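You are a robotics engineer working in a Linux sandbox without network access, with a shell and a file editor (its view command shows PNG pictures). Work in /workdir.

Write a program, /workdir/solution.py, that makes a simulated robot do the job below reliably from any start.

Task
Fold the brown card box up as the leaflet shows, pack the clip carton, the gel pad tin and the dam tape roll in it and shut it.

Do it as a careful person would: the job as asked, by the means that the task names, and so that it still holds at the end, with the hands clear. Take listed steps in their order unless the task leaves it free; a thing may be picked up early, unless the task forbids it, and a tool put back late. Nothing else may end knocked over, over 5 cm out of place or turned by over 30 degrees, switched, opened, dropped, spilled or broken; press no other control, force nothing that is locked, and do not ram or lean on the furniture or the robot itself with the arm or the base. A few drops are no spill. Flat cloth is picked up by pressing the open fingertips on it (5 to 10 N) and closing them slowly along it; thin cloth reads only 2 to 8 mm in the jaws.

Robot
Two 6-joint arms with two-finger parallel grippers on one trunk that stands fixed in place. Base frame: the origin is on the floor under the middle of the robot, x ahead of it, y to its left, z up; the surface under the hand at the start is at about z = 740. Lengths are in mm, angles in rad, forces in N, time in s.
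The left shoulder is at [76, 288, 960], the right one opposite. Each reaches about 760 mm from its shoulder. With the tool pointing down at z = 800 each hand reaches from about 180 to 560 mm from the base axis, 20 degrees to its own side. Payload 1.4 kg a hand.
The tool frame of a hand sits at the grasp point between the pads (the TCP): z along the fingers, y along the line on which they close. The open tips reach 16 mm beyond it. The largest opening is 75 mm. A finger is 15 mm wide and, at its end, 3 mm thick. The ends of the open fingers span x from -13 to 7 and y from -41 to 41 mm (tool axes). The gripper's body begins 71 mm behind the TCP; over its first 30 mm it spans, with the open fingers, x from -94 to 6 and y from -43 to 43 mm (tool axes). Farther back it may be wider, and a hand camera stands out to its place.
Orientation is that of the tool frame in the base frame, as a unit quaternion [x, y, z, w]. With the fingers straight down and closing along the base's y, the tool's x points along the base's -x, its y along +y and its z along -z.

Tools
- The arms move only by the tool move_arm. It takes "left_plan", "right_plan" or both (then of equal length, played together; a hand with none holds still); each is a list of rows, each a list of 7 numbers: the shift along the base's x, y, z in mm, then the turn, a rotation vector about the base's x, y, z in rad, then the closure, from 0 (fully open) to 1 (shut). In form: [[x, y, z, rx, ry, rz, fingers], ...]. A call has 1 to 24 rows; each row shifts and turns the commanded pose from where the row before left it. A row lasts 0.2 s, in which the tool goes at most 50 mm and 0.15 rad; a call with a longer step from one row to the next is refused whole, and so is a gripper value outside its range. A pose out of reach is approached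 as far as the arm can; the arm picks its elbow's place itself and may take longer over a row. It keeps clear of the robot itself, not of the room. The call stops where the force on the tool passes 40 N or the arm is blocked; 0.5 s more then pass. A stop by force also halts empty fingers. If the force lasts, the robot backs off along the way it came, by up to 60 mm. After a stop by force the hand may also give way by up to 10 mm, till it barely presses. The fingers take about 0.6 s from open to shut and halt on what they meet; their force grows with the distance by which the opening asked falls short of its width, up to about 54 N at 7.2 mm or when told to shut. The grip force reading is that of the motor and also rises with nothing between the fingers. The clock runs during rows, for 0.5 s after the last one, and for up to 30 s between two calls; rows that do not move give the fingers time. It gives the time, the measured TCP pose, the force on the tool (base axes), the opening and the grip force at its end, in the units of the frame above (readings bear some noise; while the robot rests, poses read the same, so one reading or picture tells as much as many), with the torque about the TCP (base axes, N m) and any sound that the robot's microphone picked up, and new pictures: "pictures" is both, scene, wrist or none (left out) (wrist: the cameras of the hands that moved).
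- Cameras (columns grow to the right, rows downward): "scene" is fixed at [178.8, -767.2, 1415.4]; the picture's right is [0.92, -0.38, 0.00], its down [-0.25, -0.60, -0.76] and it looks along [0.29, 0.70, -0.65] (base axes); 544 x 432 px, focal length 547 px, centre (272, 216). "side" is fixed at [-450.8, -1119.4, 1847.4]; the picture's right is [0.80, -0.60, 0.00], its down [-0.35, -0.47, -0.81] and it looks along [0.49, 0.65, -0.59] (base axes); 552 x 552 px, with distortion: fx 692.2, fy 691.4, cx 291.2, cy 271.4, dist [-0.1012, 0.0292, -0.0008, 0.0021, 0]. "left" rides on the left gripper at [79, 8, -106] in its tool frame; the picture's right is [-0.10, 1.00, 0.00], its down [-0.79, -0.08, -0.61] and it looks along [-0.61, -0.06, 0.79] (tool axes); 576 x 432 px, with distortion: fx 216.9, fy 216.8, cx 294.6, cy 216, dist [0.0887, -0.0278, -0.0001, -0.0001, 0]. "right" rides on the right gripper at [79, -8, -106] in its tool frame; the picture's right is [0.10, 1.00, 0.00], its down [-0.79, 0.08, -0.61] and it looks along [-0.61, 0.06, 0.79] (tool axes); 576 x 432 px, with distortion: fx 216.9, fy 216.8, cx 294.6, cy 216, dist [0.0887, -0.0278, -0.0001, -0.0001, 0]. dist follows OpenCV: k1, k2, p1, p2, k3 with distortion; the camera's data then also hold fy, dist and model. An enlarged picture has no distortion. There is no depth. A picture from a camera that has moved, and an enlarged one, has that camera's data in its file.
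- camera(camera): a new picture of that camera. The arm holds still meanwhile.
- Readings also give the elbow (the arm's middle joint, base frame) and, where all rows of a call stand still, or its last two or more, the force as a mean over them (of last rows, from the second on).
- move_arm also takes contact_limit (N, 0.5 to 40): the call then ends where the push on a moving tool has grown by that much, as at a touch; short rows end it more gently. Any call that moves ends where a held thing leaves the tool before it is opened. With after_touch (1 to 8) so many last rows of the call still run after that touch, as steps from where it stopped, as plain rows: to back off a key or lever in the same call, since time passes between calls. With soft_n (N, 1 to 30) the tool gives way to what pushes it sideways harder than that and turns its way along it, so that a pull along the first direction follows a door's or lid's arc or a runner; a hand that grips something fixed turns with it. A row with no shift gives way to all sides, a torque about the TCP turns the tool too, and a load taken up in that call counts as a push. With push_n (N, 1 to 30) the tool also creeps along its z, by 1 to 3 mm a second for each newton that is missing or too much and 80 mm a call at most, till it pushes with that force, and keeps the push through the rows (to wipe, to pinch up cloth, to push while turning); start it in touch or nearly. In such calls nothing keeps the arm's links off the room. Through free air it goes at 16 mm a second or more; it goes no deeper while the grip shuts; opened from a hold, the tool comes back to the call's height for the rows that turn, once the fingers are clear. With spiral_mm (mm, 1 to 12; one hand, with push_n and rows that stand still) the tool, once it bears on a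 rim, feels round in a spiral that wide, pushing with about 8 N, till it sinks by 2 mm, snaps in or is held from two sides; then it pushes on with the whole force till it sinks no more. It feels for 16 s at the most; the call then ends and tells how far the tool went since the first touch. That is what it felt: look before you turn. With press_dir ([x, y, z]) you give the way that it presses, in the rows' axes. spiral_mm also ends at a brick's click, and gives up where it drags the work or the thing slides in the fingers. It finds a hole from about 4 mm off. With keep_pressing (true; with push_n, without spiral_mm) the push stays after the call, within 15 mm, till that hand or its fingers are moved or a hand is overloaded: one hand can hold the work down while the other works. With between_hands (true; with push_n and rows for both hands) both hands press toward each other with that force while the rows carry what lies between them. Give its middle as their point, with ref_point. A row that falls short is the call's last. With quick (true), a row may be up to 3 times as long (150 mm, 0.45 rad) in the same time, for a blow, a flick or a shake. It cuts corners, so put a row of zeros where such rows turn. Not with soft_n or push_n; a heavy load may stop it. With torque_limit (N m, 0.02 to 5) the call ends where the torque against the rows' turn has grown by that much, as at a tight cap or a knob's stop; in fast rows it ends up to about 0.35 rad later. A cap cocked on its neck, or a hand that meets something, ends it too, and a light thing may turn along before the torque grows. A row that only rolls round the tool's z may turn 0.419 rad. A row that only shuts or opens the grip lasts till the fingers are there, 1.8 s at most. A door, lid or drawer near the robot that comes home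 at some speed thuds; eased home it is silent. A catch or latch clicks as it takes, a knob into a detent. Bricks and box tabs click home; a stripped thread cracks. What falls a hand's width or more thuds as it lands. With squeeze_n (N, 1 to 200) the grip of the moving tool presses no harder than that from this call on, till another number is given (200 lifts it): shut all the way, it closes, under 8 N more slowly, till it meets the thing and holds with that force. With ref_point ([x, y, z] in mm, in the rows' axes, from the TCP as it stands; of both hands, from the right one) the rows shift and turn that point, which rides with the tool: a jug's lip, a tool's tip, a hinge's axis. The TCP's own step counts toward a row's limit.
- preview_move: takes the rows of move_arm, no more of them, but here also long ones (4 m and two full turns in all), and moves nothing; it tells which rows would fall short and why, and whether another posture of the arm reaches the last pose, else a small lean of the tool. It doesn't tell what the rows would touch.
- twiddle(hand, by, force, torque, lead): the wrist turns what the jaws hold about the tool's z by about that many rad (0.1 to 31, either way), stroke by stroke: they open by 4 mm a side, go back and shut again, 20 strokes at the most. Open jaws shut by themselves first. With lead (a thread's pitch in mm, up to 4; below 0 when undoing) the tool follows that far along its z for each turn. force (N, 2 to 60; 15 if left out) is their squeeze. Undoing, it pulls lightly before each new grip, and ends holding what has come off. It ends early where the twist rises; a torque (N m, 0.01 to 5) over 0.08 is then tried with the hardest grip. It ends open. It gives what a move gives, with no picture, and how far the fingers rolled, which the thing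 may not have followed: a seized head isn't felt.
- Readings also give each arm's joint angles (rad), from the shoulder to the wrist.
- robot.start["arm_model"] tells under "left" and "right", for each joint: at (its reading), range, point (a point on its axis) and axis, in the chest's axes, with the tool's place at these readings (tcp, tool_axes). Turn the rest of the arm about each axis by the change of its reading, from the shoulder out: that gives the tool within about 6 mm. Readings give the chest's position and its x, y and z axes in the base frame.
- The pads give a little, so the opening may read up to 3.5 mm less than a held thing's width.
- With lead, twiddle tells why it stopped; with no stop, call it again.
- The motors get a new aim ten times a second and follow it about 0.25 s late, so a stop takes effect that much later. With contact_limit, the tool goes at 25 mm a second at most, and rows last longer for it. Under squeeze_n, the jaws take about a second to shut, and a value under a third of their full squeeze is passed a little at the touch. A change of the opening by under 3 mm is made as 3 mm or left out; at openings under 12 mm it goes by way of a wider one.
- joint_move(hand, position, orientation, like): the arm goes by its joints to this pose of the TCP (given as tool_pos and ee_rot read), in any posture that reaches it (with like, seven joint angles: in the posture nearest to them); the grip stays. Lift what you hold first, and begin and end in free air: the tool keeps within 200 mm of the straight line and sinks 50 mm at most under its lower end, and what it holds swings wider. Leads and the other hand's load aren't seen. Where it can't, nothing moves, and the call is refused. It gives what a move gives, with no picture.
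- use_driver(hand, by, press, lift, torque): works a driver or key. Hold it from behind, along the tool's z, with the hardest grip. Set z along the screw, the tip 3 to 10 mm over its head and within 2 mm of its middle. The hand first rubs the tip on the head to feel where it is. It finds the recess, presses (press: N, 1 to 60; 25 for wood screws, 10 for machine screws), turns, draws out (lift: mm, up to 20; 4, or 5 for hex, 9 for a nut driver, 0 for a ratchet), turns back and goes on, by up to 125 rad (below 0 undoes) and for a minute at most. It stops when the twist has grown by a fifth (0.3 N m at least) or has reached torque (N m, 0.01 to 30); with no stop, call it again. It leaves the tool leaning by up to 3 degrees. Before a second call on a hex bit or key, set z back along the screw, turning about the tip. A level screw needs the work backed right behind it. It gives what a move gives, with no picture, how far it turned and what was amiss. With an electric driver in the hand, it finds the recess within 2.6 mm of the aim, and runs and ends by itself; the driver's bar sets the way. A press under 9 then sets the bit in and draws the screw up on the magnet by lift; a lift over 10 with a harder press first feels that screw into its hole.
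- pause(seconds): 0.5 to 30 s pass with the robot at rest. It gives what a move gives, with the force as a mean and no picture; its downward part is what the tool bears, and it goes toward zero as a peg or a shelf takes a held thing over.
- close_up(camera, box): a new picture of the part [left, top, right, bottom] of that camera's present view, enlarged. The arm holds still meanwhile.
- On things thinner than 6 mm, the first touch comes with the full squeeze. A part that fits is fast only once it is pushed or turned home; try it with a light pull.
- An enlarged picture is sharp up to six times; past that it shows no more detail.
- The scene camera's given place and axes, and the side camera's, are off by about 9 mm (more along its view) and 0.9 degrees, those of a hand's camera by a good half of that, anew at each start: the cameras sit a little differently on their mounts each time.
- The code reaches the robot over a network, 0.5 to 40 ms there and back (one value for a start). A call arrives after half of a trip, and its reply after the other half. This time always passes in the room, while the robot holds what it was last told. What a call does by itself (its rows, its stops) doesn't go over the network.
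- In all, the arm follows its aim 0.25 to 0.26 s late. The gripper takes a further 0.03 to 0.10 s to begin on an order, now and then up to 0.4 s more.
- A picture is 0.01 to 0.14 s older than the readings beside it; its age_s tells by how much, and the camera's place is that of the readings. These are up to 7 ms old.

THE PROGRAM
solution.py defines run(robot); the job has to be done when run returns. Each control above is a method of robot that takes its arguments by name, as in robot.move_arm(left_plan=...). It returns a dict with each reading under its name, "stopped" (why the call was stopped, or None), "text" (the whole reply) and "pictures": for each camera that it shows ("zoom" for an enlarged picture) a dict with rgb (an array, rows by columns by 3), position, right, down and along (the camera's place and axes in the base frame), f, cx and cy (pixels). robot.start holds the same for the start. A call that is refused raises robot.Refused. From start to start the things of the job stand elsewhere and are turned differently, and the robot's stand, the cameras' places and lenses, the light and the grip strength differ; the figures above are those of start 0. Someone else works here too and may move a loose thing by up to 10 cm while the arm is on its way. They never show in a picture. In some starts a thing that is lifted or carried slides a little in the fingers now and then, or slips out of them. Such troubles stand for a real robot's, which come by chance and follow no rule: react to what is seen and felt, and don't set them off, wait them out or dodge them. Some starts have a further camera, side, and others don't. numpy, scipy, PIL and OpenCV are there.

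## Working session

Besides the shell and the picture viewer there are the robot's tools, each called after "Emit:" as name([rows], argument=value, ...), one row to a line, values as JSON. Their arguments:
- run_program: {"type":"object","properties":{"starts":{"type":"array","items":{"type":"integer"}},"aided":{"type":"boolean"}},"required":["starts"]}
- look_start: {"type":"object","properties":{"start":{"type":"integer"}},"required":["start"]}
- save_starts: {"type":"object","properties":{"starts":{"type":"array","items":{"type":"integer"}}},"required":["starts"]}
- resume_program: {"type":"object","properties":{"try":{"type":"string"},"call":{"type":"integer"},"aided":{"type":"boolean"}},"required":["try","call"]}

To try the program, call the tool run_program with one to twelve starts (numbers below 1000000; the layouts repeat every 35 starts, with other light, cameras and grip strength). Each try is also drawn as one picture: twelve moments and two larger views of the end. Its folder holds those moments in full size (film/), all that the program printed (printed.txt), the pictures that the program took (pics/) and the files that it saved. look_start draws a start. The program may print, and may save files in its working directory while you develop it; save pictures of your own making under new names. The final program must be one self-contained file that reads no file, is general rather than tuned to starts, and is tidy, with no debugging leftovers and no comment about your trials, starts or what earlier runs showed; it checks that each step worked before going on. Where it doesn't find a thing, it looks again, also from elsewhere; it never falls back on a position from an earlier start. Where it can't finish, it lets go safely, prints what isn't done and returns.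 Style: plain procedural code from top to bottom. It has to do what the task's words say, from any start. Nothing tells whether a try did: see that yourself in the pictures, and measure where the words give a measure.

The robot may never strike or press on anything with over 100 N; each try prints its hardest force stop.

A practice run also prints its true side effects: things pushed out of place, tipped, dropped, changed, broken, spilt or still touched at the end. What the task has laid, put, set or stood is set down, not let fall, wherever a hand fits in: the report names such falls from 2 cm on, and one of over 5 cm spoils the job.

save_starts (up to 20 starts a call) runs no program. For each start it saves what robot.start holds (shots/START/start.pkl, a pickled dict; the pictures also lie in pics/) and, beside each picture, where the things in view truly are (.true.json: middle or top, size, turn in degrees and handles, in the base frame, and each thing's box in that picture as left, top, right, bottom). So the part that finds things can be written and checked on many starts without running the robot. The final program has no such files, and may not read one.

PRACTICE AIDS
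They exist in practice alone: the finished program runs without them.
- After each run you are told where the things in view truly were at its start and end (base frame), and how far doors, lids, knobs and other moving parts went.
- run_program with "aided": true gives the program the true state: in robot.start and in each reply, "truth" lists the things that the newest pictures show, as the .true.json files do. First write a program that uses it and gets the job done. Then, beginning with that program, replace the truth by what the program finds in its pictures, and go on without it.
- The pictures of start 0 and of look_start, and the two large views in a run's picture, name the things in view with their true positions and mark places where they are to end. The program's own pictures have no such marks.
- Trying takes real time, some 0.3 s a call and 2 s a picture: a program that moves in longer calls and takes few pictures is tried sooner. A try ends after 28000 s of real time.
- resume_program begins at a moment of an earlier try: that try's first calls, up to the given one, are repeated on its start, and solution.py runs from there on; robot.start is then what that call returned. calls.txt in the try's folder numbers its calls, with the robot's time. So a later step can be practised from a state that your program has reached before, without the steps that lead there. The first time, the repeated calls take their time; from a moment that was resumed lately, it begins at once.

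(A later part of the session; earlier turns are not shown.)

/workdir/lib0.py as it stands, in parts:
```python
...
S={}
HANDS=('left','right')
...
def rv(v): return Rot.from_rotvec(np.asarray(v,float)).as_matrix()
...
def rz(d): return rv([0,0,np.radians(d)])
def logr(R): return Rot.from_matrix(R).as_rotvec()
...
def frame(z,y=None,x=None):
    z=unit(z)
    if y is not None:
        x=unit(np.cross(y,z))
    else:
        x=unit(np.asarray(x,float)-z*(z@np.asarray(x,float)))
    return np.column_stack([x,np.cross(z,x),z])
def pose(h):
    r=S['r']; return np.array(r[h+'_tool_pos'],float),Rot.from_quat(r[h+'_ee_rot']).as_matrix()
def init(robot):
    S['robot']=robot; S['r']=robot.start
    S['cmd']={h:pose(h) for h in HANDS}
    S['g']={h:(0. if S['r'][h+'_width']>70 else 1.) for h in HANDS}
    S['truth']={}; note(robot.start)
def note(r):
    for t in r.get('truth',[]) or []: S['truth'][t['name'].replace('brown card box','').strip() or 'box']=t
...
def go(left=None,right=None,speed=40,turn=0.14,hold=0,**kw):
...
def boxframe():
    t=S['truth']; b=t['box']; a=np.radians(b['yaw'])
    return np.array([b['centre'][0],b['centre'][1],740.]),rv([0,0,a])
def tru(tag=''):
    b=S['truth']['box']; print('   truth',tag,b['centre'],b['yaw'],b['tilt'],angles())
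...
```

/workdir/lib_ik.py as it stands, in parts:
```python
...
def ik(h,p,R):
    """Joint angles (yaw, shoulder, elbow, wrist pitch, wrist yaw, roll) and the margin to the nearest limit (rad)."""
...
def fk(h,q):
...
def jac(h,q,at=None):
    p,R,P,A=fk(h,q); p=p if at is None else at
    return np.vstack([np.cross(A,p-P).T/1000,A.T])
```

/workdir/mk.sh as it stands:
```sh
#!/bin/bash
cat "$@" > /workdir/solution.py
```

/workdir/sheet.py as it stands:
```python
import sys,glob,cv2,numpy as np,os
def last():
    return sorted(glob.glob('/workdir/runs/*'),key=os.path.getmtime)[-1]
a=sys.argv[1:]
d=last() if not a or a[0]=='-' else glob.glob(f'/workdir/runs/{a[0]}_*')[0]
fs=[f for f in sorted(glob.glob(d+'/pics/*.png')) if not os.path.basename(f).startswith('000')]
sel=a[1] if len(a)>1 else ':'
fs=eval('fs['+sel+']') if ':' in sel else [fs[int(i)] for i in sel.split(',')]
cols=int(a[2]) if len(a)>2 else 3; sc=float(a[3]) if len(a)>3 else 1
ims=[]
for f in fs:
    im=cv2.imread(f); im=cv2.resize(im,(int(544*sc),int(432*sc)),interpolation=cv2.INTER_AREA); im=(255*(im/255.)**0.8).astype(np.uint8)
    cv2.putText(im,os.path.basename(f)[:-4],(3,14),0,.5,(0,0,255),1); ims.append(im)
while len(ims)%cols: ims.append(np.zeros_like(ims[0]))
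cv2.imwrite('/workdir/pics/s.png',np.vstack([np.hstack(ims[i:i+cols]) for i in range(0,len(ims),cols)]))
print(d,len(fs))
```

```bash
cd /workdir; cat > lib_mv.py <<'EOF'
KQ=np.array([80,80,80,10,10,10.])
FRIC=np.array([6,19,13,17,17,14])*1e-3
TIP=np.array([0,0,16.])
def init2():
    S['des']={h:(*pose(h),np.zeros(3),np.zeros(3)) for h in HANDS}
    S['dir']={h:np.zeros(6) for h in HANDS}; S['bias']={h:np.zeros(6) for h in HANDS}; S['log']=[]
def wp(p=None,R=None,g=None,F=None,at=None,t=0):
    return dict(p=p,R=R,g=g,F=F,at=at,t=t)
def move(left=None,right=None,speed=200,turn=0.6,hold=2,**kw):
    """Way points give the place p of the tool point `at` (tool axes), the orientation R, the closure g and the force F to press with."""
    ways={h:(w if isinstance(w,list) else [w]) for h,w in (('left',left),('right',right)) if w is not None}
    n=max(len(w) for w in ways.values())
    path={h:[] for h in ways}; cur={h:S['des'][h]+(S['g'][h],) for h in ways}
    for i in range(n):
        seg={}; k=1
        for h,w in ways.items():
            w=w[i] if i<len(w) else wp()
            p,R,F,at,g=cur[h]
            at1=at if w['at'] is None else np.asarray(w['at'],float)
            a=p+R@at1; b=a if w['p'] is None else np.asarray(w['p'],float)
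            R1=R if w['R'] is None else w['R']; F1=F if w['F'] is None else np.asarray(w['F'],float); g1=g if w['g'] is None else w['g']
            om=logr(R1@R.T); seg[h]=(a,b,R,om,F,F1,g,g1,at1); cur[h]=(b-R1@at1,R1,F1,at1,g1)
            k=max(k,np.linalg.norm(b-a)/speed*5,np.linalg.norm(b-R1@at1-p)/200*5,np.linalg.norm(om)/turn*5,np.linalg.norm(F1-F)/6,w['t']*5)
        k=int(np.ceil(k-1e-6))
        for h,(a,b,R,om,F,F1,g,g1,at) in seg.items():
            for j in range(1,k+1):
                u=j/k; Ru=rv(om*u)@R; path[h].append((a+(b-a)*u-Ru@at,Ru,F+(F1-F)*u,at,g+(g1-g)*u))
    aims={h:[] for h in ways}
    for h in ways:
        qp=ik(h,*S['des'][h][:2])[0]; s=S['dir'][h]
        for p,R,F,at,g in path[h]:
            q,m=ik(h,p,R)
            if m<0: raise RuntimeError(f'{h} out of reach {p} {R[:,2]} {q} {m}')
            s=np.clip(s+(q-qp)/0.002,-1,1); qp=q
            qc=q+S['bias'][h]+FRIC*s+jac(h,q,p+R@at)[:3].T@F/KQ
            aims[h].append(fk(h,qc)[:2]+(g,))
        S['dir'][h]=s; S['des'][h]=cur[h][:4]
    r=go(**aims,speed=49,turn=0.148,hold=hold,**kw)
    if r['stopped']:
        for h in ways: S['des'][h]=(*pose(h),np.zeros(3),S['des'][h][3]); S['dir'][h]=np.zeros(6)
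    S['log'].append((dict(S['cmd']),dict(S['des']),{k:v for k,v in r.items() if k not in ('pictures','text','truth')}))
    return r
def where(h,at=None):
    p,R=pose(h); return p+R@(S['des'][h][3] if at is None else at)
EOF
cat > e2.py <<'EOF'
def run(robot):
    init(robot); init2()
    o,B=boxframe()
    W=lambda *v:o+B@np.array(v,float)
    V=lambda *v:B@np.array(v,float)
    Rl=B@frame([0.3,0.1,-1],x=[0,-1,0])
    t=np.radians(55)
    Rr=B@frame([-np.cos(t),0,-np.sin(t)],x=[0,-1,0])
    f=1 if Rr[2,1]<0 else -1
    at=[0,f*37.5,16]
    def rep(tag,pic=True):
        r=S['r']; print(tag,'L',B.T@(where('left')-o),B.T@r['left_ft_force'],'R',B.T@(where('right')-o),B.T@r['right_ft_force'])
        if pic: note(robot.close_up(camera='right',box=[170,150,290,240])); tru()
    move(left=wp(W(-130,0,30),Rl,1,at=TIP),right=wp(W(144,0,30),Rr,0,at=at)); rep('above',0)
    move(left=[wp(W(-130,0,3)),wp(F=[0,0,-18])],right=[wp(W(144,0,0)),wp(F=[0,0,-4])],speed=50); rep('down',0)
    move(right=[wp(W(136,0,0),F=V(-10,0,-4),t=1)]); rep('in')
    move(right=[wp(W(136,0,0),F=V(-10,0,0),t=1)]); rep('in',0)
    for k in range(6):
        move(right=wp(W(136,0,3+3*k),F=V(-10,0,1),t=.4)); rep('up',k>0)
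    pickle.dump(S['log'],open('log.pkl','wb'))
EOF
./mk.sh lib0.py lib_ik.py lib_mv.py e2.py
```

```text
(no output)
```

Emit:
run_program(starts=[7], aided=true)

```text
start 7: the program ran to its end; ended at 17 s after 16 calls; force stops 0; side effects: kit box right side is still touched; kit box left side is still touched; picture: runs/014_start7/film.png
truly, at the start (base frame, mm): brown card box middle [429.0, 87.0, 741.0], turned -108.0 degrees; clip carton middle [501.0, -139.0, 750.0], turned 42.0 degrees; brown card box inside top [431.0, 86.0, 743.0], turned -108.0 degrees; gel pad tin middle [424.0, -242.0, 749.0], turned -121.0 degrees; dam tape roll middle [474.0, 362.0, 749.0], turned 108.0 degrees; brown card box left front ear middle [373.0, 222.0, 741.0], turned to -0.0 degrees (shut 90.0, open 0.0); brown card box front wall middle [340.0, 116.0, 741.0], turned to -0.0 degrees (shut 90.0, open 0.0); brown card box wall top middle [314.0, 125.0, 741.0], turned to -0.0 degrees (shut 90.0, open 0.0); brown card box inner wall middle [287.0, 133.0, 741.0], turned to -0.0 degrees (shut 90.0, open 0.0); brown card box right front ear middle [304.0, 11.0, 741.0], turned to -0.0 degrees (shut 90.0, open 0.0); brown card box right side middle [395.0, -19.0, 741.0], turned to 0.0 degrees (shut 90.0, open 0.0); brown card box left side middle [464.0, 192.0, 741.0], turned to 0.0 degrees (shut 90.0, open 0.0); brown card box right back ear middle [483.0, -48.0, 741.0], turned to 0.0 degrees (shut 90.0, open 0.0); brown card box left back ear middle [552.0, 163.0, 741.0], turned to 0.0 degrees (shut 90.0, open 0.0); brown card box back wall middle [518.0, 58.0, 741.0], turned to -0.0 degrees (shut 90.0, open 0.0); brown card box right lid wing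 middle [574.0, -66.0, 741.0], turned to 0.0 degrees (shut 90.0, open 0.0)
truly, at the end (base frame, mm): brown card box middle [431.0, 88.0, 747.0], turned -108.0 degrees; clip carton middle [501.0, -139.0, 750.0], turned 42.0 degrees; brown card box inside top [432.0, 88.0, 748.0], turned -108.0 degrees; gel pad tin middle [424.0, -242.0, 749.0], turned -121.0 degrees; dam tape roll middle [474.0, 362.0, 749.0], turned 108.0 degrees; brown card box left side middle [465.0, 194.0, 741.0], turned to 3.2 degrees (shut 90.0, open 0.0); brown card box right side middle [397.0, -18.0, 755.0], turned to 2.9 degrees (shut 90.0, open 0.0); brown card box left front ear middle [374.0, 223.0, 742.0], turned to 0.2 degrees (shut 90.0, open 0.0); brown card box right front ear middle [307.0, 11.0, 755.0], turned to 0.1 degrees (shut 90.0, open 0.0); brown card box left back ear middle [553.0, 165.0, 742.0], turned to 0.2 degrees (shut 90.0, open 0.0); brown card box right back ear middle [486.0, -46.0, 755.0], turned to 0.1 degrees (shut 90.0, open 0.0); brown card box front wall middle [341.0, 117.0, 747.0], turned to 0.0 degrees (shut 90.0, open 0.0); brown card box back wall middle [520.0, 60.0, 747.0], turned to 1.0 degrees (shut 90.0, open 0.0); brown card box wall top middle [315.0, 125.0, 747.0], turned to -0.0 degrees (shut 90.0, open 0.0); brown card box inner wall middle [289.0, 133.0, 747.0], turned to -0.0 degrees (shut 90.0, open 0.0); brown card box left lid wing middle [638.0, 127.0, 743.0], turned to 0.4 degrees (shut 90.0, open 0.0)
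truly, parts that move: brown card box left front ear turns from 90 (shut) to 0 (open) degrees: -0 at the start, -0 to 0.2 on the way, 0.2 at the end; brown card box front wall turns from 90 (shut) to 0 (open) degrees: -0 at the start, -0 to -0 on the way, 0 at the end; brown card box wall top turns from 90 (shut) to 0 (open) degrees: -0 at the start, -0 to -0 on the way, -0 at the end; brown card box inner wall turns from 90 (shut) to 0 (open) degrees: -0 at the start, -0 to -0 on the way, -0 at the end; brown card box right front ear turns from 90 (shut) to 0 (open) degrees: -0 at the start, -0 to 0.1 on the way, 0.1 at the end; brown card box right side turns from 90 (shut) to 0 (open) degrees: 0 at the start, -0.1 to 2.9 on the way, 2.9 at the end; brown card box left side turns from 90 (shut) to 0 (open) degrees: 0 at the start, -0.2 to 3.2 on the way, 3.2 at the end; brown card box right back ear turns from 90 (shut) to 0 (open) degrees: 0 at the start, 0 to 0.1 on the way, 0.1 at the end
above L [-131.2    1.2   29.2] [ 2.1 -7.7  1.7] R [147.2  -1.9  28.6] [-1.3  0.8  2.1]
down L [-131.5   -2.6    1.7] [ 0.4 -1.9 20.3] R [147.8  -3.2  -0.2] [0.9 0.1 9.5]
in L [-131.6   -2.5    1.6] [ 0.8 -0.9 20.9] R [132.5  -3.6   2.1] [14.2 -3.8  6.1]
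   truth  [429.0, 87.0, 742.0] -108.0 0 {}
in L [-131.6   -2.5    1.6] [ 0.6 -2.1 21. ] R [131.3  -3.2   3.3] [14.8 -6.   1.7]
up L [-131.7   -2.6    1.6] [ 0.9 -1.2 21. ] R [130.5  -2.5   4.2] [ 9.8 -0.3 -3.4]
up L [-132.2   -2.2    1.6] [-0.4 -0.  21. ] R [129.7  -1.5   7.6] [ 9.9  0.4 -4.5]
   truth  [430.0, 88.0, 742.0] -108.0 0 {'right side': 1.9}
up L [-132.2   -2.2    1.6] [-1.  -1.5 21.6] R [129.3  -1.2  10.2] [ 8.8  0.9 -4.3]
   truth  [431.0, 88.0, 743.0] -108.0 1 {'right side': 2.2, 'left side': 0.8}
up L [-132.3   -2.1    1.6] [ 0.6 -1.5 21.5] R [129.4  -1.1  13.2] [ 9.6 -0.1 -3.3]
   truth  [431.0, 88.0, 744.0] -108.0 2 {'right side': 2.4, 'left side': 1.5}
up L [-132.3   -2.1    1.6] [-0.5 -0.8 21.5] R [129.2  -0.9  15.7] [10.9 -1.  -5.2]
   truth  [431.0, 88.0, 745.0] -108.0 2 {'right side': 2.6, 'left side': 2.1, 'back wall': 0.7}
up L [-132.3   -2.1    1.6] [-0.3 -1.1 21.5] R [128.7  -0.9  20.4] [10.5 -1.1 -4. ]
   truth  [431.0, 88.0, 747.0] -108.0 3 {'right side': 2.9, 'left side': 3.2, 'back wall': 1.0}
```

```bash
cd /workdir; cat > e2.py <<'EOF'
def run(robot):
    init(robot); init2()
    o,B=boxframe()
    W=lambda *v:o+B@np.array(v,float)
    V=lambda *v:B@np.array(v,float)
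    Rl=B@frame([0.5,0.1,-1],x=[0,-1,0])
    t=np.radians(55)
    Rr=B@frame([-np.cos(t),0,-np.sin(t)],x=[0,-1,0])
    f=1 if Rr[2,1]<0 else -1
    at=[0,f*37.5,16]
    def rep(tag,pic=True):
        r=S['r']; print(tag,'R',B.T@(where('right')-o),B.T@r['right_ft_force'],r['clock'])
        if pic: note(robot.close_up(camera='right',box=[100,100,400,325])); tru()
    def arc(a,r=49): a=np.radians(a); return W(86.5+r*np.cos(a),0,1.5+r*np.sin(a))
    def rad(a,fr,ft): a=np.radians(a); return V(-fr*np.cos(a)-ft*np.sin(a),0,-fr*np.sin(a)+ft*np.cos(a))
    move(left=wp(W(-30,0,30),Rl,1,at=TIP),right=wp(W(144,0,30),Rr,0,at=at))
    move(left=[wp(W(-30,0,3)),wp(F=[0,0,-22])],right=[wp(W(144,0,0)),wp(F=[0,0,-4])],speed=50)
    move(right=[wp(W(136,0,0),F=V(-10,0,-4),t=1)])
    move(right=[wp(arc(a),F=rad(a,9,2),t=.4) for a in (0,7,15,22,30)]); rep('30')
    move(right=[wp(W(155,0,25),F=[0,0,0])]); rep('rel')
    Rv=B@frame([-np.cos(t),0,-np.sin(t)],x=[0,-1,0])
    move(right=[wp(W(175,0,40)),wp(W(150,0,12),Rv,1,at=TIP),wp(W(150,0,3))])
    for A in (60,90,105,120):
        move(right=[wp(W(120,0,3),t=.4),wp(arc(max(25,A/2-20),32)),wp(arc(A/2,32)),wp(arc(A*.75-5,34)),wp(arc(A-5,36))],speed=60); rep(str(A))
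        move(right=[wp(arc(A*.5-10,45)),wp(W(150,0,8))]); rep('rel')
    robot.pause(seconds=20); rep('later')
EOF
./mk.sh lib0.py lib_ik.py lib_mv.py e2.py
```

```text
(no output)
```

Emit:
run_program(starts=[7], aided=true)

```text
start 7: the program ran to its end; ended at 51 s after 26 calls; force stops 0; side effects: kit box is still touched; picture: runs/015_start7/film.png
truly, at the start (base frame, mm): brown card box middle [429.0, 87.0, 741.0], turned -108.0 degrees; clip carton middle [501.0, -139.0, 750.0], turned 42.0 degrees; brown card box inside top [431.0, 86.0, 743.0], turned -108.0 degrees; gel pad tin middle [424.0, -242.0, 749.0], turned -121.0 degrees; dam tape roll middle [474.0, 362.0, 749.0], turned 108.0 degrees; brown card box left front ear middle [373.0, 222.0, 741.0], turned to -0.0 degrees (shut 90.0, open 0.0); brown card box front wall middle [340.0, 116.0, 741.0], turned to -0.0 degrees (shut 90.0, open 0.0); brown card box wall top middle [314.0, 125.0, 741.0], turned to -0.0 degrees (shut 90.0, open 0.0); brown card box inner wall middle [287.0, 133.0, 741.0], turned to -0.0 degrees (shut 90.0, open 0.0); brown card box right front ear middle [304.0, 11.0, 741.0], turned to -0.0 degrees (shut 90.0, open 0.0); brown card box right side middle [395.0, -19.0, 741.0], turned to 0.0 degrees (shut 90.0, open 0.0); brown card box left side middle [464.0, 192.0, 741.0], turned to 0.0 degrees (shut 90.0, open 0.0); brown card box right back ear middle [483.0, -48.0, 741.0], turned to 0.0 degrees (shut 90.0, open 0.0); brown card box left back ear middle [552.0, 163.0, 741.0], turned to 0.0 degrees (shut 90.0, open 0.0); brown card box back wall middle [518.0, 58.0, 741.0], turned to -0.0 degrees (shut 90.0, open 0.0); brown card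 box right lid wing middle [574.0, -66.0, 741.0], turned to 0.0 degrees (shut 90.0, open 0.0)
truly, at the end (base frame, mm): brown card box middle [429.0, 87.0, 741.0], turned -108.0 degrees; clip carton middle [501.0, -139.0, 750.0], turned 42.0 degrees; brown card box inside top [431.0, 86.0, 743.0], turned -108.0 degrees; gel pad tin middle [424.0, -242.0, 749.0], turned -121.0 degrees; dam tape roll middle [474.0, 362.0, 749.0], turned 108.0 degrees; brown card box right side middle [395.0, -19.0, 742.0], turned to 0.9 degrees (shut 90.0, open 0.0); brown card box left side middle [464.0, 192.0, 741.0], turned to 0.1 degrees (shut 90.0, open 0.0); brown card box front wall middle [340.0, 116.0, 742.0], turned to 0.0 degrees (shut 90.0, open 0.0); brown card box back wall middle [518.0, 58.0, 741.0], turned to 0.1 degrees (shut 90.0, open 0.0); brown card box right front ear middle [304.0, 11.0, 742.0], turned to 0.1 degrees (shut 90.0, open 0.0); brown card box right back ear middle [483.0, -48.0, 742.0], turned to 0.1 degrees (shut 90.0, open 0.0); brown card box left front ear middle [374.0, 222.0, 742.0], turned to 0.0 degrees (shut 90.0, open 0.0); brown card box left back ear middle [552.0, 163.0, 742.0], turned to 0.1 degrees (shut 90.0, open 0.0); brown card box wall top middle [314.0, 125.0, 742.0], turned to -0.0 degrees (shut 90.0, open 0.0); brown card box inner wall middle [288.0, 133.0, 742.0], turned to -0.0 degrees (shut 90.0, open 0.0); brown card box lid middle [603.0, 30.0, 742.0], turned to -0.1 degrees (shut 90.0, open 0.0)
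truly, parts that move: brown card box left front ear turns from 90 (shut) to 0 (open) degrees: -0 at the start, -0 to -0 on the way, 0 at the end; brown card box front wall turns from 90 (shut) to 0 (open) degrees: -0 at the start, -0 to -0 on the way, 0 at the end; brown card box wall top turns from 90 (shut) to 0 (open) degrees: -0 at the start, -0 to -0 on the way, -0 at the end; brown card box inner wall turns from 90 (shut) to 0 (open) degrees: -0 at the start, -0 to -0 on the way, -0 at the end; brown card box right front ear turns from 90 (shut) to 0 (open) degrees: -0 at the start, -0 to 0.1 on the way, 0.1 at the end; brown card box right side turns from 90 (shut) to 0 (open) degrees: 0 at the start, 0 to 1 on the way, 0.9 at the end; brown card box left side turns from 90 (shut) to 0 (open) degrees: 0 at the start, 0 to 0.1 on the way, 0.1 at the end; brown card box right back ear turns from 90 (shut) to 0 (open) degrees: 0 at the start, 0 to 0.1 on the way, 0.1 at the end
30 R [90.5  8.4 43.3] [ 0.8 -0.7 -2.8] 9.4
   truth  [429.0, 87.0, 741.0] -108.0 0 {'right side': 1.0}
rel R [148.7   2.5  27.2] [-3.7  3.6 -2.7] 10.8
   truth  [429.0, 87.0, 741.0] -108.0 0 {'right side': 1.0}
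60 R [109.7  -0.6  27.4] [ 1.2 -1.  -4. ] 15.1
   truth  [429.0, 87.0, 741.0] -108.0 0 {'right side': 0.9}
rel R [153.5   0.7   5.3] [-3.7  3.9 -3.1] 16.5
   truth  [429.0, 87.0, 741.0] -108.0 0 {'right side': 0.9}
90 R [90.7 -1.1 34.9] [ 4.3 -4.   1.4] 19.3
   truth  [429.0, 87.0, 741.0] -108.0 0 {'right side': 0.9}
rel R [153.5  -2.9   2.3] [-1.3  1.6  0.3] 20.8
   truth  [429.0, 87.0, 741.0] -108.0 0 {'right side': 0.9}
105 R [81.8 -1.1 36. ] [ 4.6 -3.5  2.1] 23.8
   truth  [429.0, 87.0, 741.0] -108.0 0 {'right side': 0.9}
rel R [150.1  -2.8   6.7] [-0.4 -0.6  2.4] 25.4
   truth  [429.0, 87.0, 741.0] -108.0 0 {'right side': 0.9}
120 R [74.1 -1.  32.7] [ 4.7 -4.4  1.9] 28.4
   truth  [429.0, 87.0, 741.0] -108.0 0 {'right side': 0.9}
rel R [152.8  -1.2   5.8] [-0.   0.4  2.7] 30.2
   truth  [429.0, 87.0, 741.0] -108.0 0 {'right side': 0.9}
later R [152.8  -1.2   5.8] [-0.   0.4  2.7] 30.2
   truth  [429.0, 87.0, 741.0] -108.0 0 {'right side': 0.9}
```

```bash
cd /workdir; cat > e2.py <<'EOF'
def run(robot):
    init(robot); init2()
    o,B=boxframe()
    W=lambda *v:o+B@np.array(v,float)
    V=lambda *v:B@np.array(v,float)
    Rl=B@frame([0.5,0.1,-1],x=[0,-1,0])
    t=np.radians(68)
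    Rr=B@frame([-np.cos(t),0,-np.sin(t)],x=[0,-1,0])
    f=1 if Rr[2,1]<0 else -1
    at=[0,f*37.5,16]
    def rep(tag,pic=True):
        r=S['r']; print(tag,'R',B.T@(where('right')-o),B.T@r['right_ft_force'],r['clock'],end='')
        if pic: note(robot.close_up(camera='right',box=[170,150,290,240])); tru()
    def arc(a,r=49): a=np.radians(a); return W(86.5+r*np.cos(a),0,1.5+r*np.sin(a))
    def rad(a,fr,ft): a=np.radians(a); return V(-fr*np.cos(a)-ft*np.sin(a),0,-fr*np.sin(a)+ft*np.cos(a))
    move(left=wp(W(-50,0,30),Rl,1,at=TIP),right=wp(W(144,0,30),Rr,0,at=at))
    move(left=[wp(W(-50,0,3)),wp(F=[0,0,-22])],right=[wp(W(144,0,0)),wp(F=[0,0,-4])],speed=50)
    move(right=[wp(W(136,0,0),F=V(-16,0,-6),t=1)]); rep('in')
    for a in (0,3,6,9,13,17,22,28,35):
        move(right=wp(arc(a),F=rad(a,16,-1),t=.4)); rep(str(a))
    move(right=[wp(W(155,0,25),F=[0,0,0])]); rep('rel')
EOF
./mk.sh lib0.py lib_ik.py lib_mv.py e2.py
```

```text
(no output)
```

Emit:
run_program(starts=[7], aided=true)

```text
start 7: the program ran to its end; ended at 21 s after 24 calls; force stops 0; side effects: kit box is still touched; picture: runs/016_start7/film.png
truly, at the start (base frame, mm): brown card box middle [429.0, 87.0, 741.0], turned -108.0 degrees; clip carton middle [501.0, -139.0, 750.0], turned 42.0 degrees; brown card box inside top [431.0, 86.0, 743.0], turned -108.0 degrees; gel pad tin middle [424.0, -242.0, 749.0], turned -121.0 degrees; dam tape roll middle [474.0, 362.0, 749.0], turned 108.0 degrees; brown card box left front ear middle [373.0, 222.0, 741.0], turned to -0.0 degrees (shut 90.0, open 0.0); brown card box front wall middle [340.0, 116.0, 741.0], turned to -0.0 degrees (shut 90.0, open 0.0); brown card box wall top middle [314.0, 125.0, 741.0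], turned to -0.0 degrees (shut 90.0, open 0.0); brown card box inner wall middle [287.0, 133.0, 741.0], turned to -0.0 degrees (shut 90.0, open 0.0); brown card box right front ear middle [304.0, 11.0, 741.0], turned to -0.0 degrees (shut 90.0, open 0.0); brown card box right side middle [395.0, -19.0, 741.0], turned to 0.0 degrees (shut 90.0, open 0.0); brown card box left side middle [464.0, 192.0, 741.0], turned to 0.0 degrees (shut 90.0, open 0.0); brown card box right back ear middle [483.0, -48.0, 741.0], turned to 0.0 degrees (shut 90.0, open 0.0); brown card box left back ear middle [552.0, 163.0, 741.0], turned to 0.0 degrees (shut 90.0, open 0.0); brown card box back wall middle [518.0, 58.0, 741.0], turned to -0.0 degrees (shut 90.0, open 0.0); brown card box right lid wing middle [574.0, -66.0, 741.0], turned to 0.0 degrees (shut 90.0, open 0.0)
truly, at the end (base frame, mm): brown card box middle [433.0, 93.0, 741.0], turned -107.0 degrees; clip carton middle [501.0, -139.0, 750.0], turned 42.0 degrees; brown card box inside top [434.0, 92.0, 743.0], turned -107.0 degrees; gel pad tin middle [424.0, -242.0, 749.0], turned -121.0 degrees; dam tape roll middle [474.0, 362.0, 749.0], turned 108.0 degrees; brown card box right side middle [400.0, -13.0, 742.0], turned to 0.2 degrees (shut 90.0, open 0.0); brown card box left side middle [466.0, 199.0, 741.0], turned to 0.1 degrees (shut 90.0, open 0.0); brown card box right front ear middle [309.0, 15.0, 742.0], turned to 0.0 degrees (shut 90.0, open 0.0); brown card box front wall middle [343.0, 121.0, 742.0], turned to 0.0 degrees (shut 90.0, open 0.0); brown card box left front ear middle [375.0, 227.0, 742.0], turned to 0.0 degrees (shut 90.0, open 0.0); brown card box left back ear middle [555.0, 171.0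, 742.0], turned to 0.1 degrees (shut 90.0, open 0.0); brown card box back wall middle [522.0, 65.0, 741.0], turned to 0.1 degrees (shut 90.0, open 0.0); brown card box right back ear middle [489.0, -41.0, 742.0], turned to 0.0 degrees (shut 90.0, open 0.0); brown card box wall top middle [316.0, 129.0, 742.0], turned to -0.0 degrees (shut 90.0, open 0.0); brown card box inner wall middle [290.0, 137.0, 742.0], turned to -0.0 degrees (shut 90.0, open 0.0); brown card box left lid wing middle [639.0, 134.0, 742.0], turned to 0.0 degrees (shut 90.0, open 0.0)
truly, parts that move: brown card box left front ear turns from 90 (shut) to 0 (open) degrees: -0 at the start, -0 to -0 on the way, 0 at the end; brown card box front wall turns from 90 (shut) to 0 (open) degrees: -0 at the start, -0 to -0 on the way, 0 at the end; brown card box wall top turns from 90 (shut) to 0 (open) degrees: -0 at the start, -0 to -0 on the way, -0 at the end; brown card box inner wall turns from 90 (shut) to 0 (open) degrees: -0 at the start, -0 to -0 on the way, -0 at the end; brown card box right front ear turns from 90 (shut) to 0 (open) degrees: -0 at the start, -0 to -0 on the way, 0 at the end; brown card box right side turns from 90 (shut) to 0 (open) degrees: 0 at the start, 0 to 3.9 on the way, 0.2 at the end; brown card box left side turns from 90 (shut) to 0 (open) degrees: 0 at the start, 0 to 0.1 on the way, 0.1 at the end; brown card box right back ear turns from 90 (shut) to 0 (open) degrees: 0 at the start, 0 to 0 on the way, 0 at the end
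in R [127.8  -2.    1.9] [19.1 -4.4  6.2] 6.3   truth  [431.0, 90.0, 741.0] -108.0 0 {}
0 R [124.7   0.1   4.4] [17.3 -3.2 -1.2] 7.7   truth  [432.0, 92.0, 741.0] -107.0 0 {'right side': 2.0}
3 R [124.3   0.4   4.8] [15.8 -0.8 -2.9] 9.1   truth  [432.0, 92.0, 741.0] -107.0 0 {'right side': 2.3}
6 R [124.2   0.6   5. ] [16.2 -2.6 -2.1] 10.5   truth  [432.0, 92.0, 741.0] -107.0 0 {'right side': 2.5}
9 R [124.1   0.8   5.2] [15.5 -1.4 -3. ] 11.8   truth  [432.0, 93.0, 741.0] -107.0 0 {'right side': 2.8}
13 R [124.2   0.8   5.3] [14.  -0.4 -2. ] 13.2   truth  [433.0, 93.0, 741.0] -107.0 0 {'right side': 2.9}
17 R [124.3   0.9   5.6] [14.8 -0.8 -3.3] 14.6   truth  [433.0, 93.0, 741.0] -107.0 0 {'right side': 3.6}
22 R [124.5   1.    5.8] [13.1 -1.7 -4.3] 16.0   truth  [433.0, 93.0, 741.0] -107.0 0 {'right side': 3.9}
28 R [61.4 11.3 40.9] [-0.  -0.9 -2.3] 17.3   truth  [433.0, 93.0, 741.0] -107.0 0 {}
35 R [65.1  9.3 39.5] [ 1.4 -2.2 -1.7] 18.7   truth  [433.0, 93.0, 741.0] -107.0 0 {}
rel R [146.8   0.6  23.3] [-5.7  5.1 -2.4] 20.5   truth  [433.0, 93.0, 741.0] -107.0 0 {}
```

```bash
cd /workdir; python3 sheet.py - 0:12 4 0.6
```

```text
/workdir/runs/016_start7 11
```

View /workdir/pics/s.png

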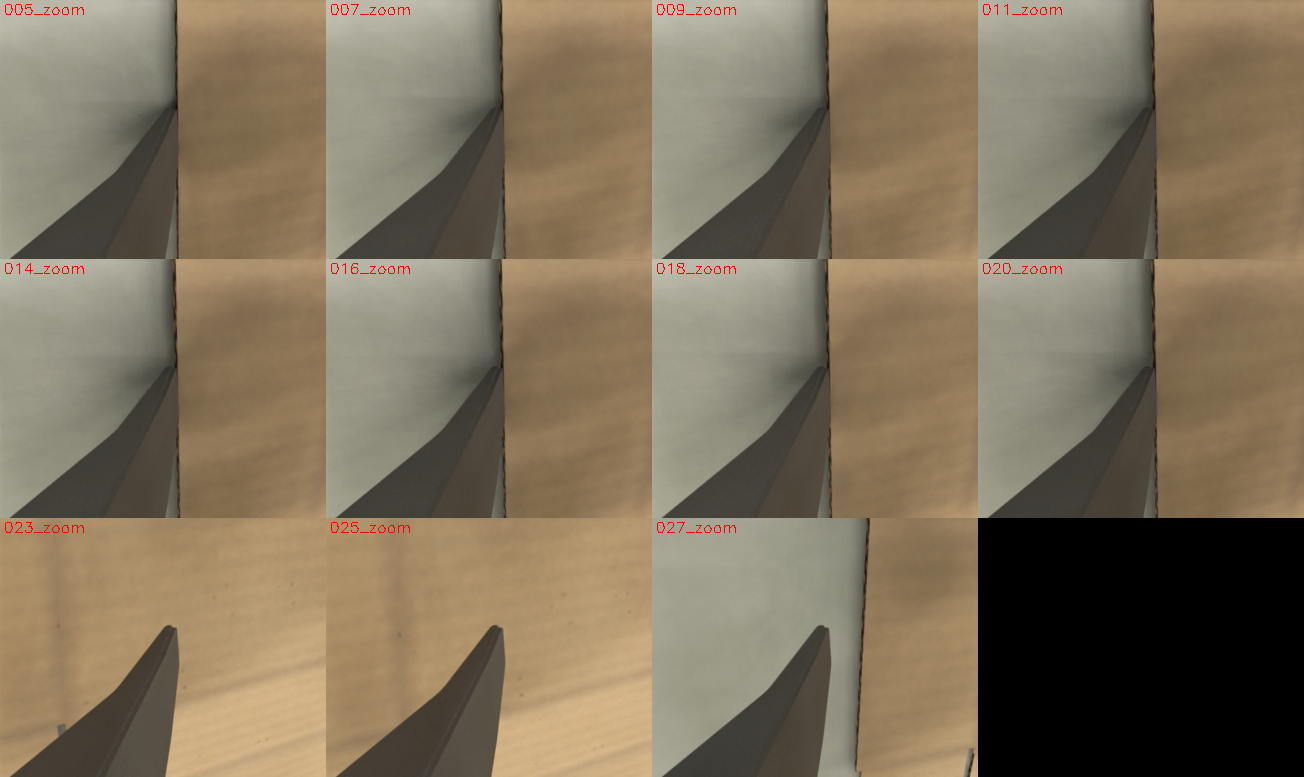

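```bash
cd /workdir; cat > e2.py <<'EOF'
def run(robot):
    init(robot); init2()
    o,B=boxframe()
    W=lambda *v:o+B@np.array(v,float)
    V=lambda *v:B@np.array(v,float)
    Rl=B@frame([0.6,-0.3,-1],x=[-1,-1,0])
    Rr=B@frame([-0.3,0.55,-0.8],y=[0,1,0])
    if ik('right',W(40,-180,0),Rr)[1]<0: Rr=Rr@rz(180)
    print(ik('right',W(40,-180,0),Rr),ik('left',W(-50,0,16),Rl))
    def rep(tag,pic=True):
        r=S['r']; print(tag,'R',B.T@(where('right')-o),B.T@r['right_ft_force'],r['clock'],end='')
        if pic: note(robot.close_up(camera='right',box=[100,60,400,285])); tru()
    def arc(a,r): a=np.radians(a); return W(50,-69-r*np.cos(a),1.5+r*np.sin(a))
    move(left=wp(W(-60,20,30),Rl,1,at=TIP),right=wp(W(50,-200,60),Rr,1,at=TIP))
    move(left=[wp(W(-60,20,3)),wp(F=[0,0,-22])],right=[wp(W(50,-192,-20))],speed=80)
    move(right=wp(W(50,-165,-20))); rep('under')
    for A in (10,20,40,60,90,120):
        move(right=[wp(arc(a,85)) for a in np.arange(max(-5,A-50),A+1,10 if A>20 else 5)],speed=60); rep(str(A))
        move(right=[wp(arc(a,88)) for a in np.arange(A,max(-10,A-60)-1,-10)]); rep('rel')
    robot.pause(seconds=20); rep('later')
EOF
./mk.sh lib0.py lib_ik.py lib_mv.py e2.py
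```

```text
(no output)
```

Emit:
run_program(starts=[4], aided=true)

```text
start 4: the program crashed; ended at 0 s after 0 calls; force stops 0; side effects: none; picture: runs/017_start4/film.png
truly, at the start (base frame, mm): brown card box middle [457.0, 44.0, 741.0], turned -97.0 degrees; clip carton middle [474.0, -180.0, 750.0], turned 127.0 degrees; brown card box inside top [459.0, 44.0, 743.0], turned -97.0 degrees; gel pad tin middle [388.0, -222.0, 749.0], turned 89.0 degrees; dam tape roll middle [564.0, 239.0, 749.0], turned 42.0 degrees; brown card box inner wall middle [309.0, 62.0, 741.0], turned to -0.0 degrees (shut 90.0, open 0.0); brown card box wall top middle [337.0, 59.0, 741.0], turned to -0.0 degrees (shut 90.0, open 0.0); brown card box front wall middle [364.0, 56.0, 741.0], turned to -0.0 degrees (shut 90.0, open 0.0); brown card box left front ear middle [377.0, 166.0, 741.0], turned to -0.0 degrees (shut 90.0, open 0.0); brown card box left side middle [471.0, 155.0, 741.0], turned to 0.0 degrees (shut 90.0, open 0.0); brown card box right front ear middle [350.0, -54.0, 741.0], turned to -0.0 degrees (shut 90.0, open 0.0); brown card box right side middle [444.0, -66.0, 741.0], turned to 0.0 degrees (shut 90.0, open 0.0); brown card box back wall middle [551.0, 33.0, 741.0], turned to -0.0 degrees (shut 90.0, open 0.0); brown card box left back ear middle [563.0, 143.0, 741.0], turned to 0.0 degrees (shut 90.0, open 0.0); brown card box right back ear middle [537.0, -77.0, 741.0], turned to 0.0 degrees (shut 90.0, open 0.0); brown card box lid middle [638.0, 22.0, 741.0], turned to -0.0 degrees (shut 90.0, open 0.0)
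truly, at the end (base frame, mm): brown card box middle [457.0, 44.0, 741.0], turned -97.0 degrees; clip carton middle [474.0, -180.0, 750.0], turned 127.0 degrees; brown card box inside top [459.0, 44.0, 743.0], turned -97.0 degrees; gel pad tin middle [388.0, -222.0, 749.0], turned 89.0 degrees; dam tape roll middle [564.0, 239.0, 749.0], turned 42.0 degrees; brown card box inner wall middle [309.0, 62.0, 741.0], turned to -0.0 degrees (shut 90.0, open 0.0); brown card box wall top middle [337.0, 59.0, 741.0], turned to -0.0 degrees (shut 90.0, open 0.0); brown card box front wall middle [364.0, 56.0, 741.0], turned to -0.0 degrees (shut 90.0, open 0.0); brown card box left front ear middle [377.0, 166.0, 741.0], turned to -0.0 degrees (shut 90.0, open 0.0); brown card box left side middle [471.0, 155.0, 741.0], turned to 0.0 degrees (shut 90.0, open 0.0); brown card box right front ear middle [350.0, -54.0, 741.0], turned to -0.0 degrees (shut 90.0, open 0.0); brown card box right side middle [444.0, -66.0, 741.0], turned to 0.0 degrees (shut 90.0, open 0.0); brown card box back wall middle [551.0, 33.0, 741.0], turned to -0.0 degrees (shut 90.0, open 0.0); brown card box left back ear middle [563.0, 143.0, 741.0], turned to 0.0 degrees (shut 90.0, open 0.0); brown card box right back ear middle [537.0, -77.0, 741.0], turned to 0.0 degrees (shut 90.0, open 0.0); brown card box lid middle [638.0, 22.0, 741.0], turned to -0.0 degrees (shut 90.0, open 0.0)
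truly, parts that move: brown card box inner wall turns from 90 (shut) to 0 (open) degrees: -0 at the start, -0 to -0 on the way, -0 at the end; brown card box wall top turns from 90 (shut) to 0 (open) degrees: -0 at the start, -0 to -0 on the way, -0 at the end; brown card box front wall turns from 90 (shut) to 0 (open) degrees: -0 at the start, -0 to -0 on the way, -0 at the end; brown card box left front ear turns from 90 (shut) to 0 (open) degrees: -0 at the start, -0 to -0 on the way, -0 at the end; brown card box left side turns from 90 (shut) to 0 (open) degrees: 0 at the start, 0 to 0 on the way, 0 at the end; brown card box right front ear turns from 90 (shut) to 0 (open) degrees: -0 at the start, -0 to -0 on the way, -0 at the end; brown card box right side turns from 90 (shut) to 0 (open) degrees: 0 at the start, 0 to 0 on the way, 0 at the end; brown card box back wall turns from 90 (shut) to 0 (open) degrees: -0 at the start, -0 to -0 on the way, -0 at the end
(array([ 1.2,  0.7,  2.2, -0.2, -0.5, -0.2]), np.float64(0.8990958324244764)) (array([-0.3,  1.3,  0.7,  1.3, -0.6,  0.6]), np.float64(0.2345111362134933))
Traceback (most recent call last):
  File "solution.py", line 187, in run
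    move(left=wp(W(-60,20,30),Rl,1,at=TIP),right=wp(W(50,-200,60),Rr,1,at=TIP))
    ~~~~^^^^^^^^^^^^^^^^^^^^^^^^^^^^^^^^^^^^^^^^^^^^^^^^^^^^^^^^^^^^^^^^^^^^^^^
  File "solution.py", line 162, in move
    if m<0: raise RuntimeError(f'{h} out of reach {p} {R[:,2]} {q} {m}')
            ^^^^^^^^^^^^^^^^^^^^^^^^^^^^^^^^^^^^^^^^^^^^^^^^^^^^^^^^^^^^
RuntimeError: left out of reach [489.1 108.5 783.3] [-0.3 -0.5 -0.8] None -0.06861962556932212
```

```bash
cd /workdir; python3 sheet.py - 0:16 5 0.5
```

```text
Traceback (most recent call last):
  File "/workdir/sheet.py", line 15, in <module>
    cv2.imwrite('/workdir/pics/s.png',np.vstack([np.hstack(ims[i:i+cols]) for i in range(0,len(ims),cols)]))
                                      ~~~~~~~~~^^^^^^^^^^^^^^^^^^^^^^^^^^^^^^^^^^^^^^^^^^^^^^^^^^^^^^^^^^^^
    return _nx.concatenate(arrs, 0, dtype=dtype, casting=casting)
           ~~~~~~~~~~~~~~~^^^^^^^^^^^^^^^^^^^^^^^^^^^^^^^^^^^^^^^
ValueError: need at least one array to concatenate
```

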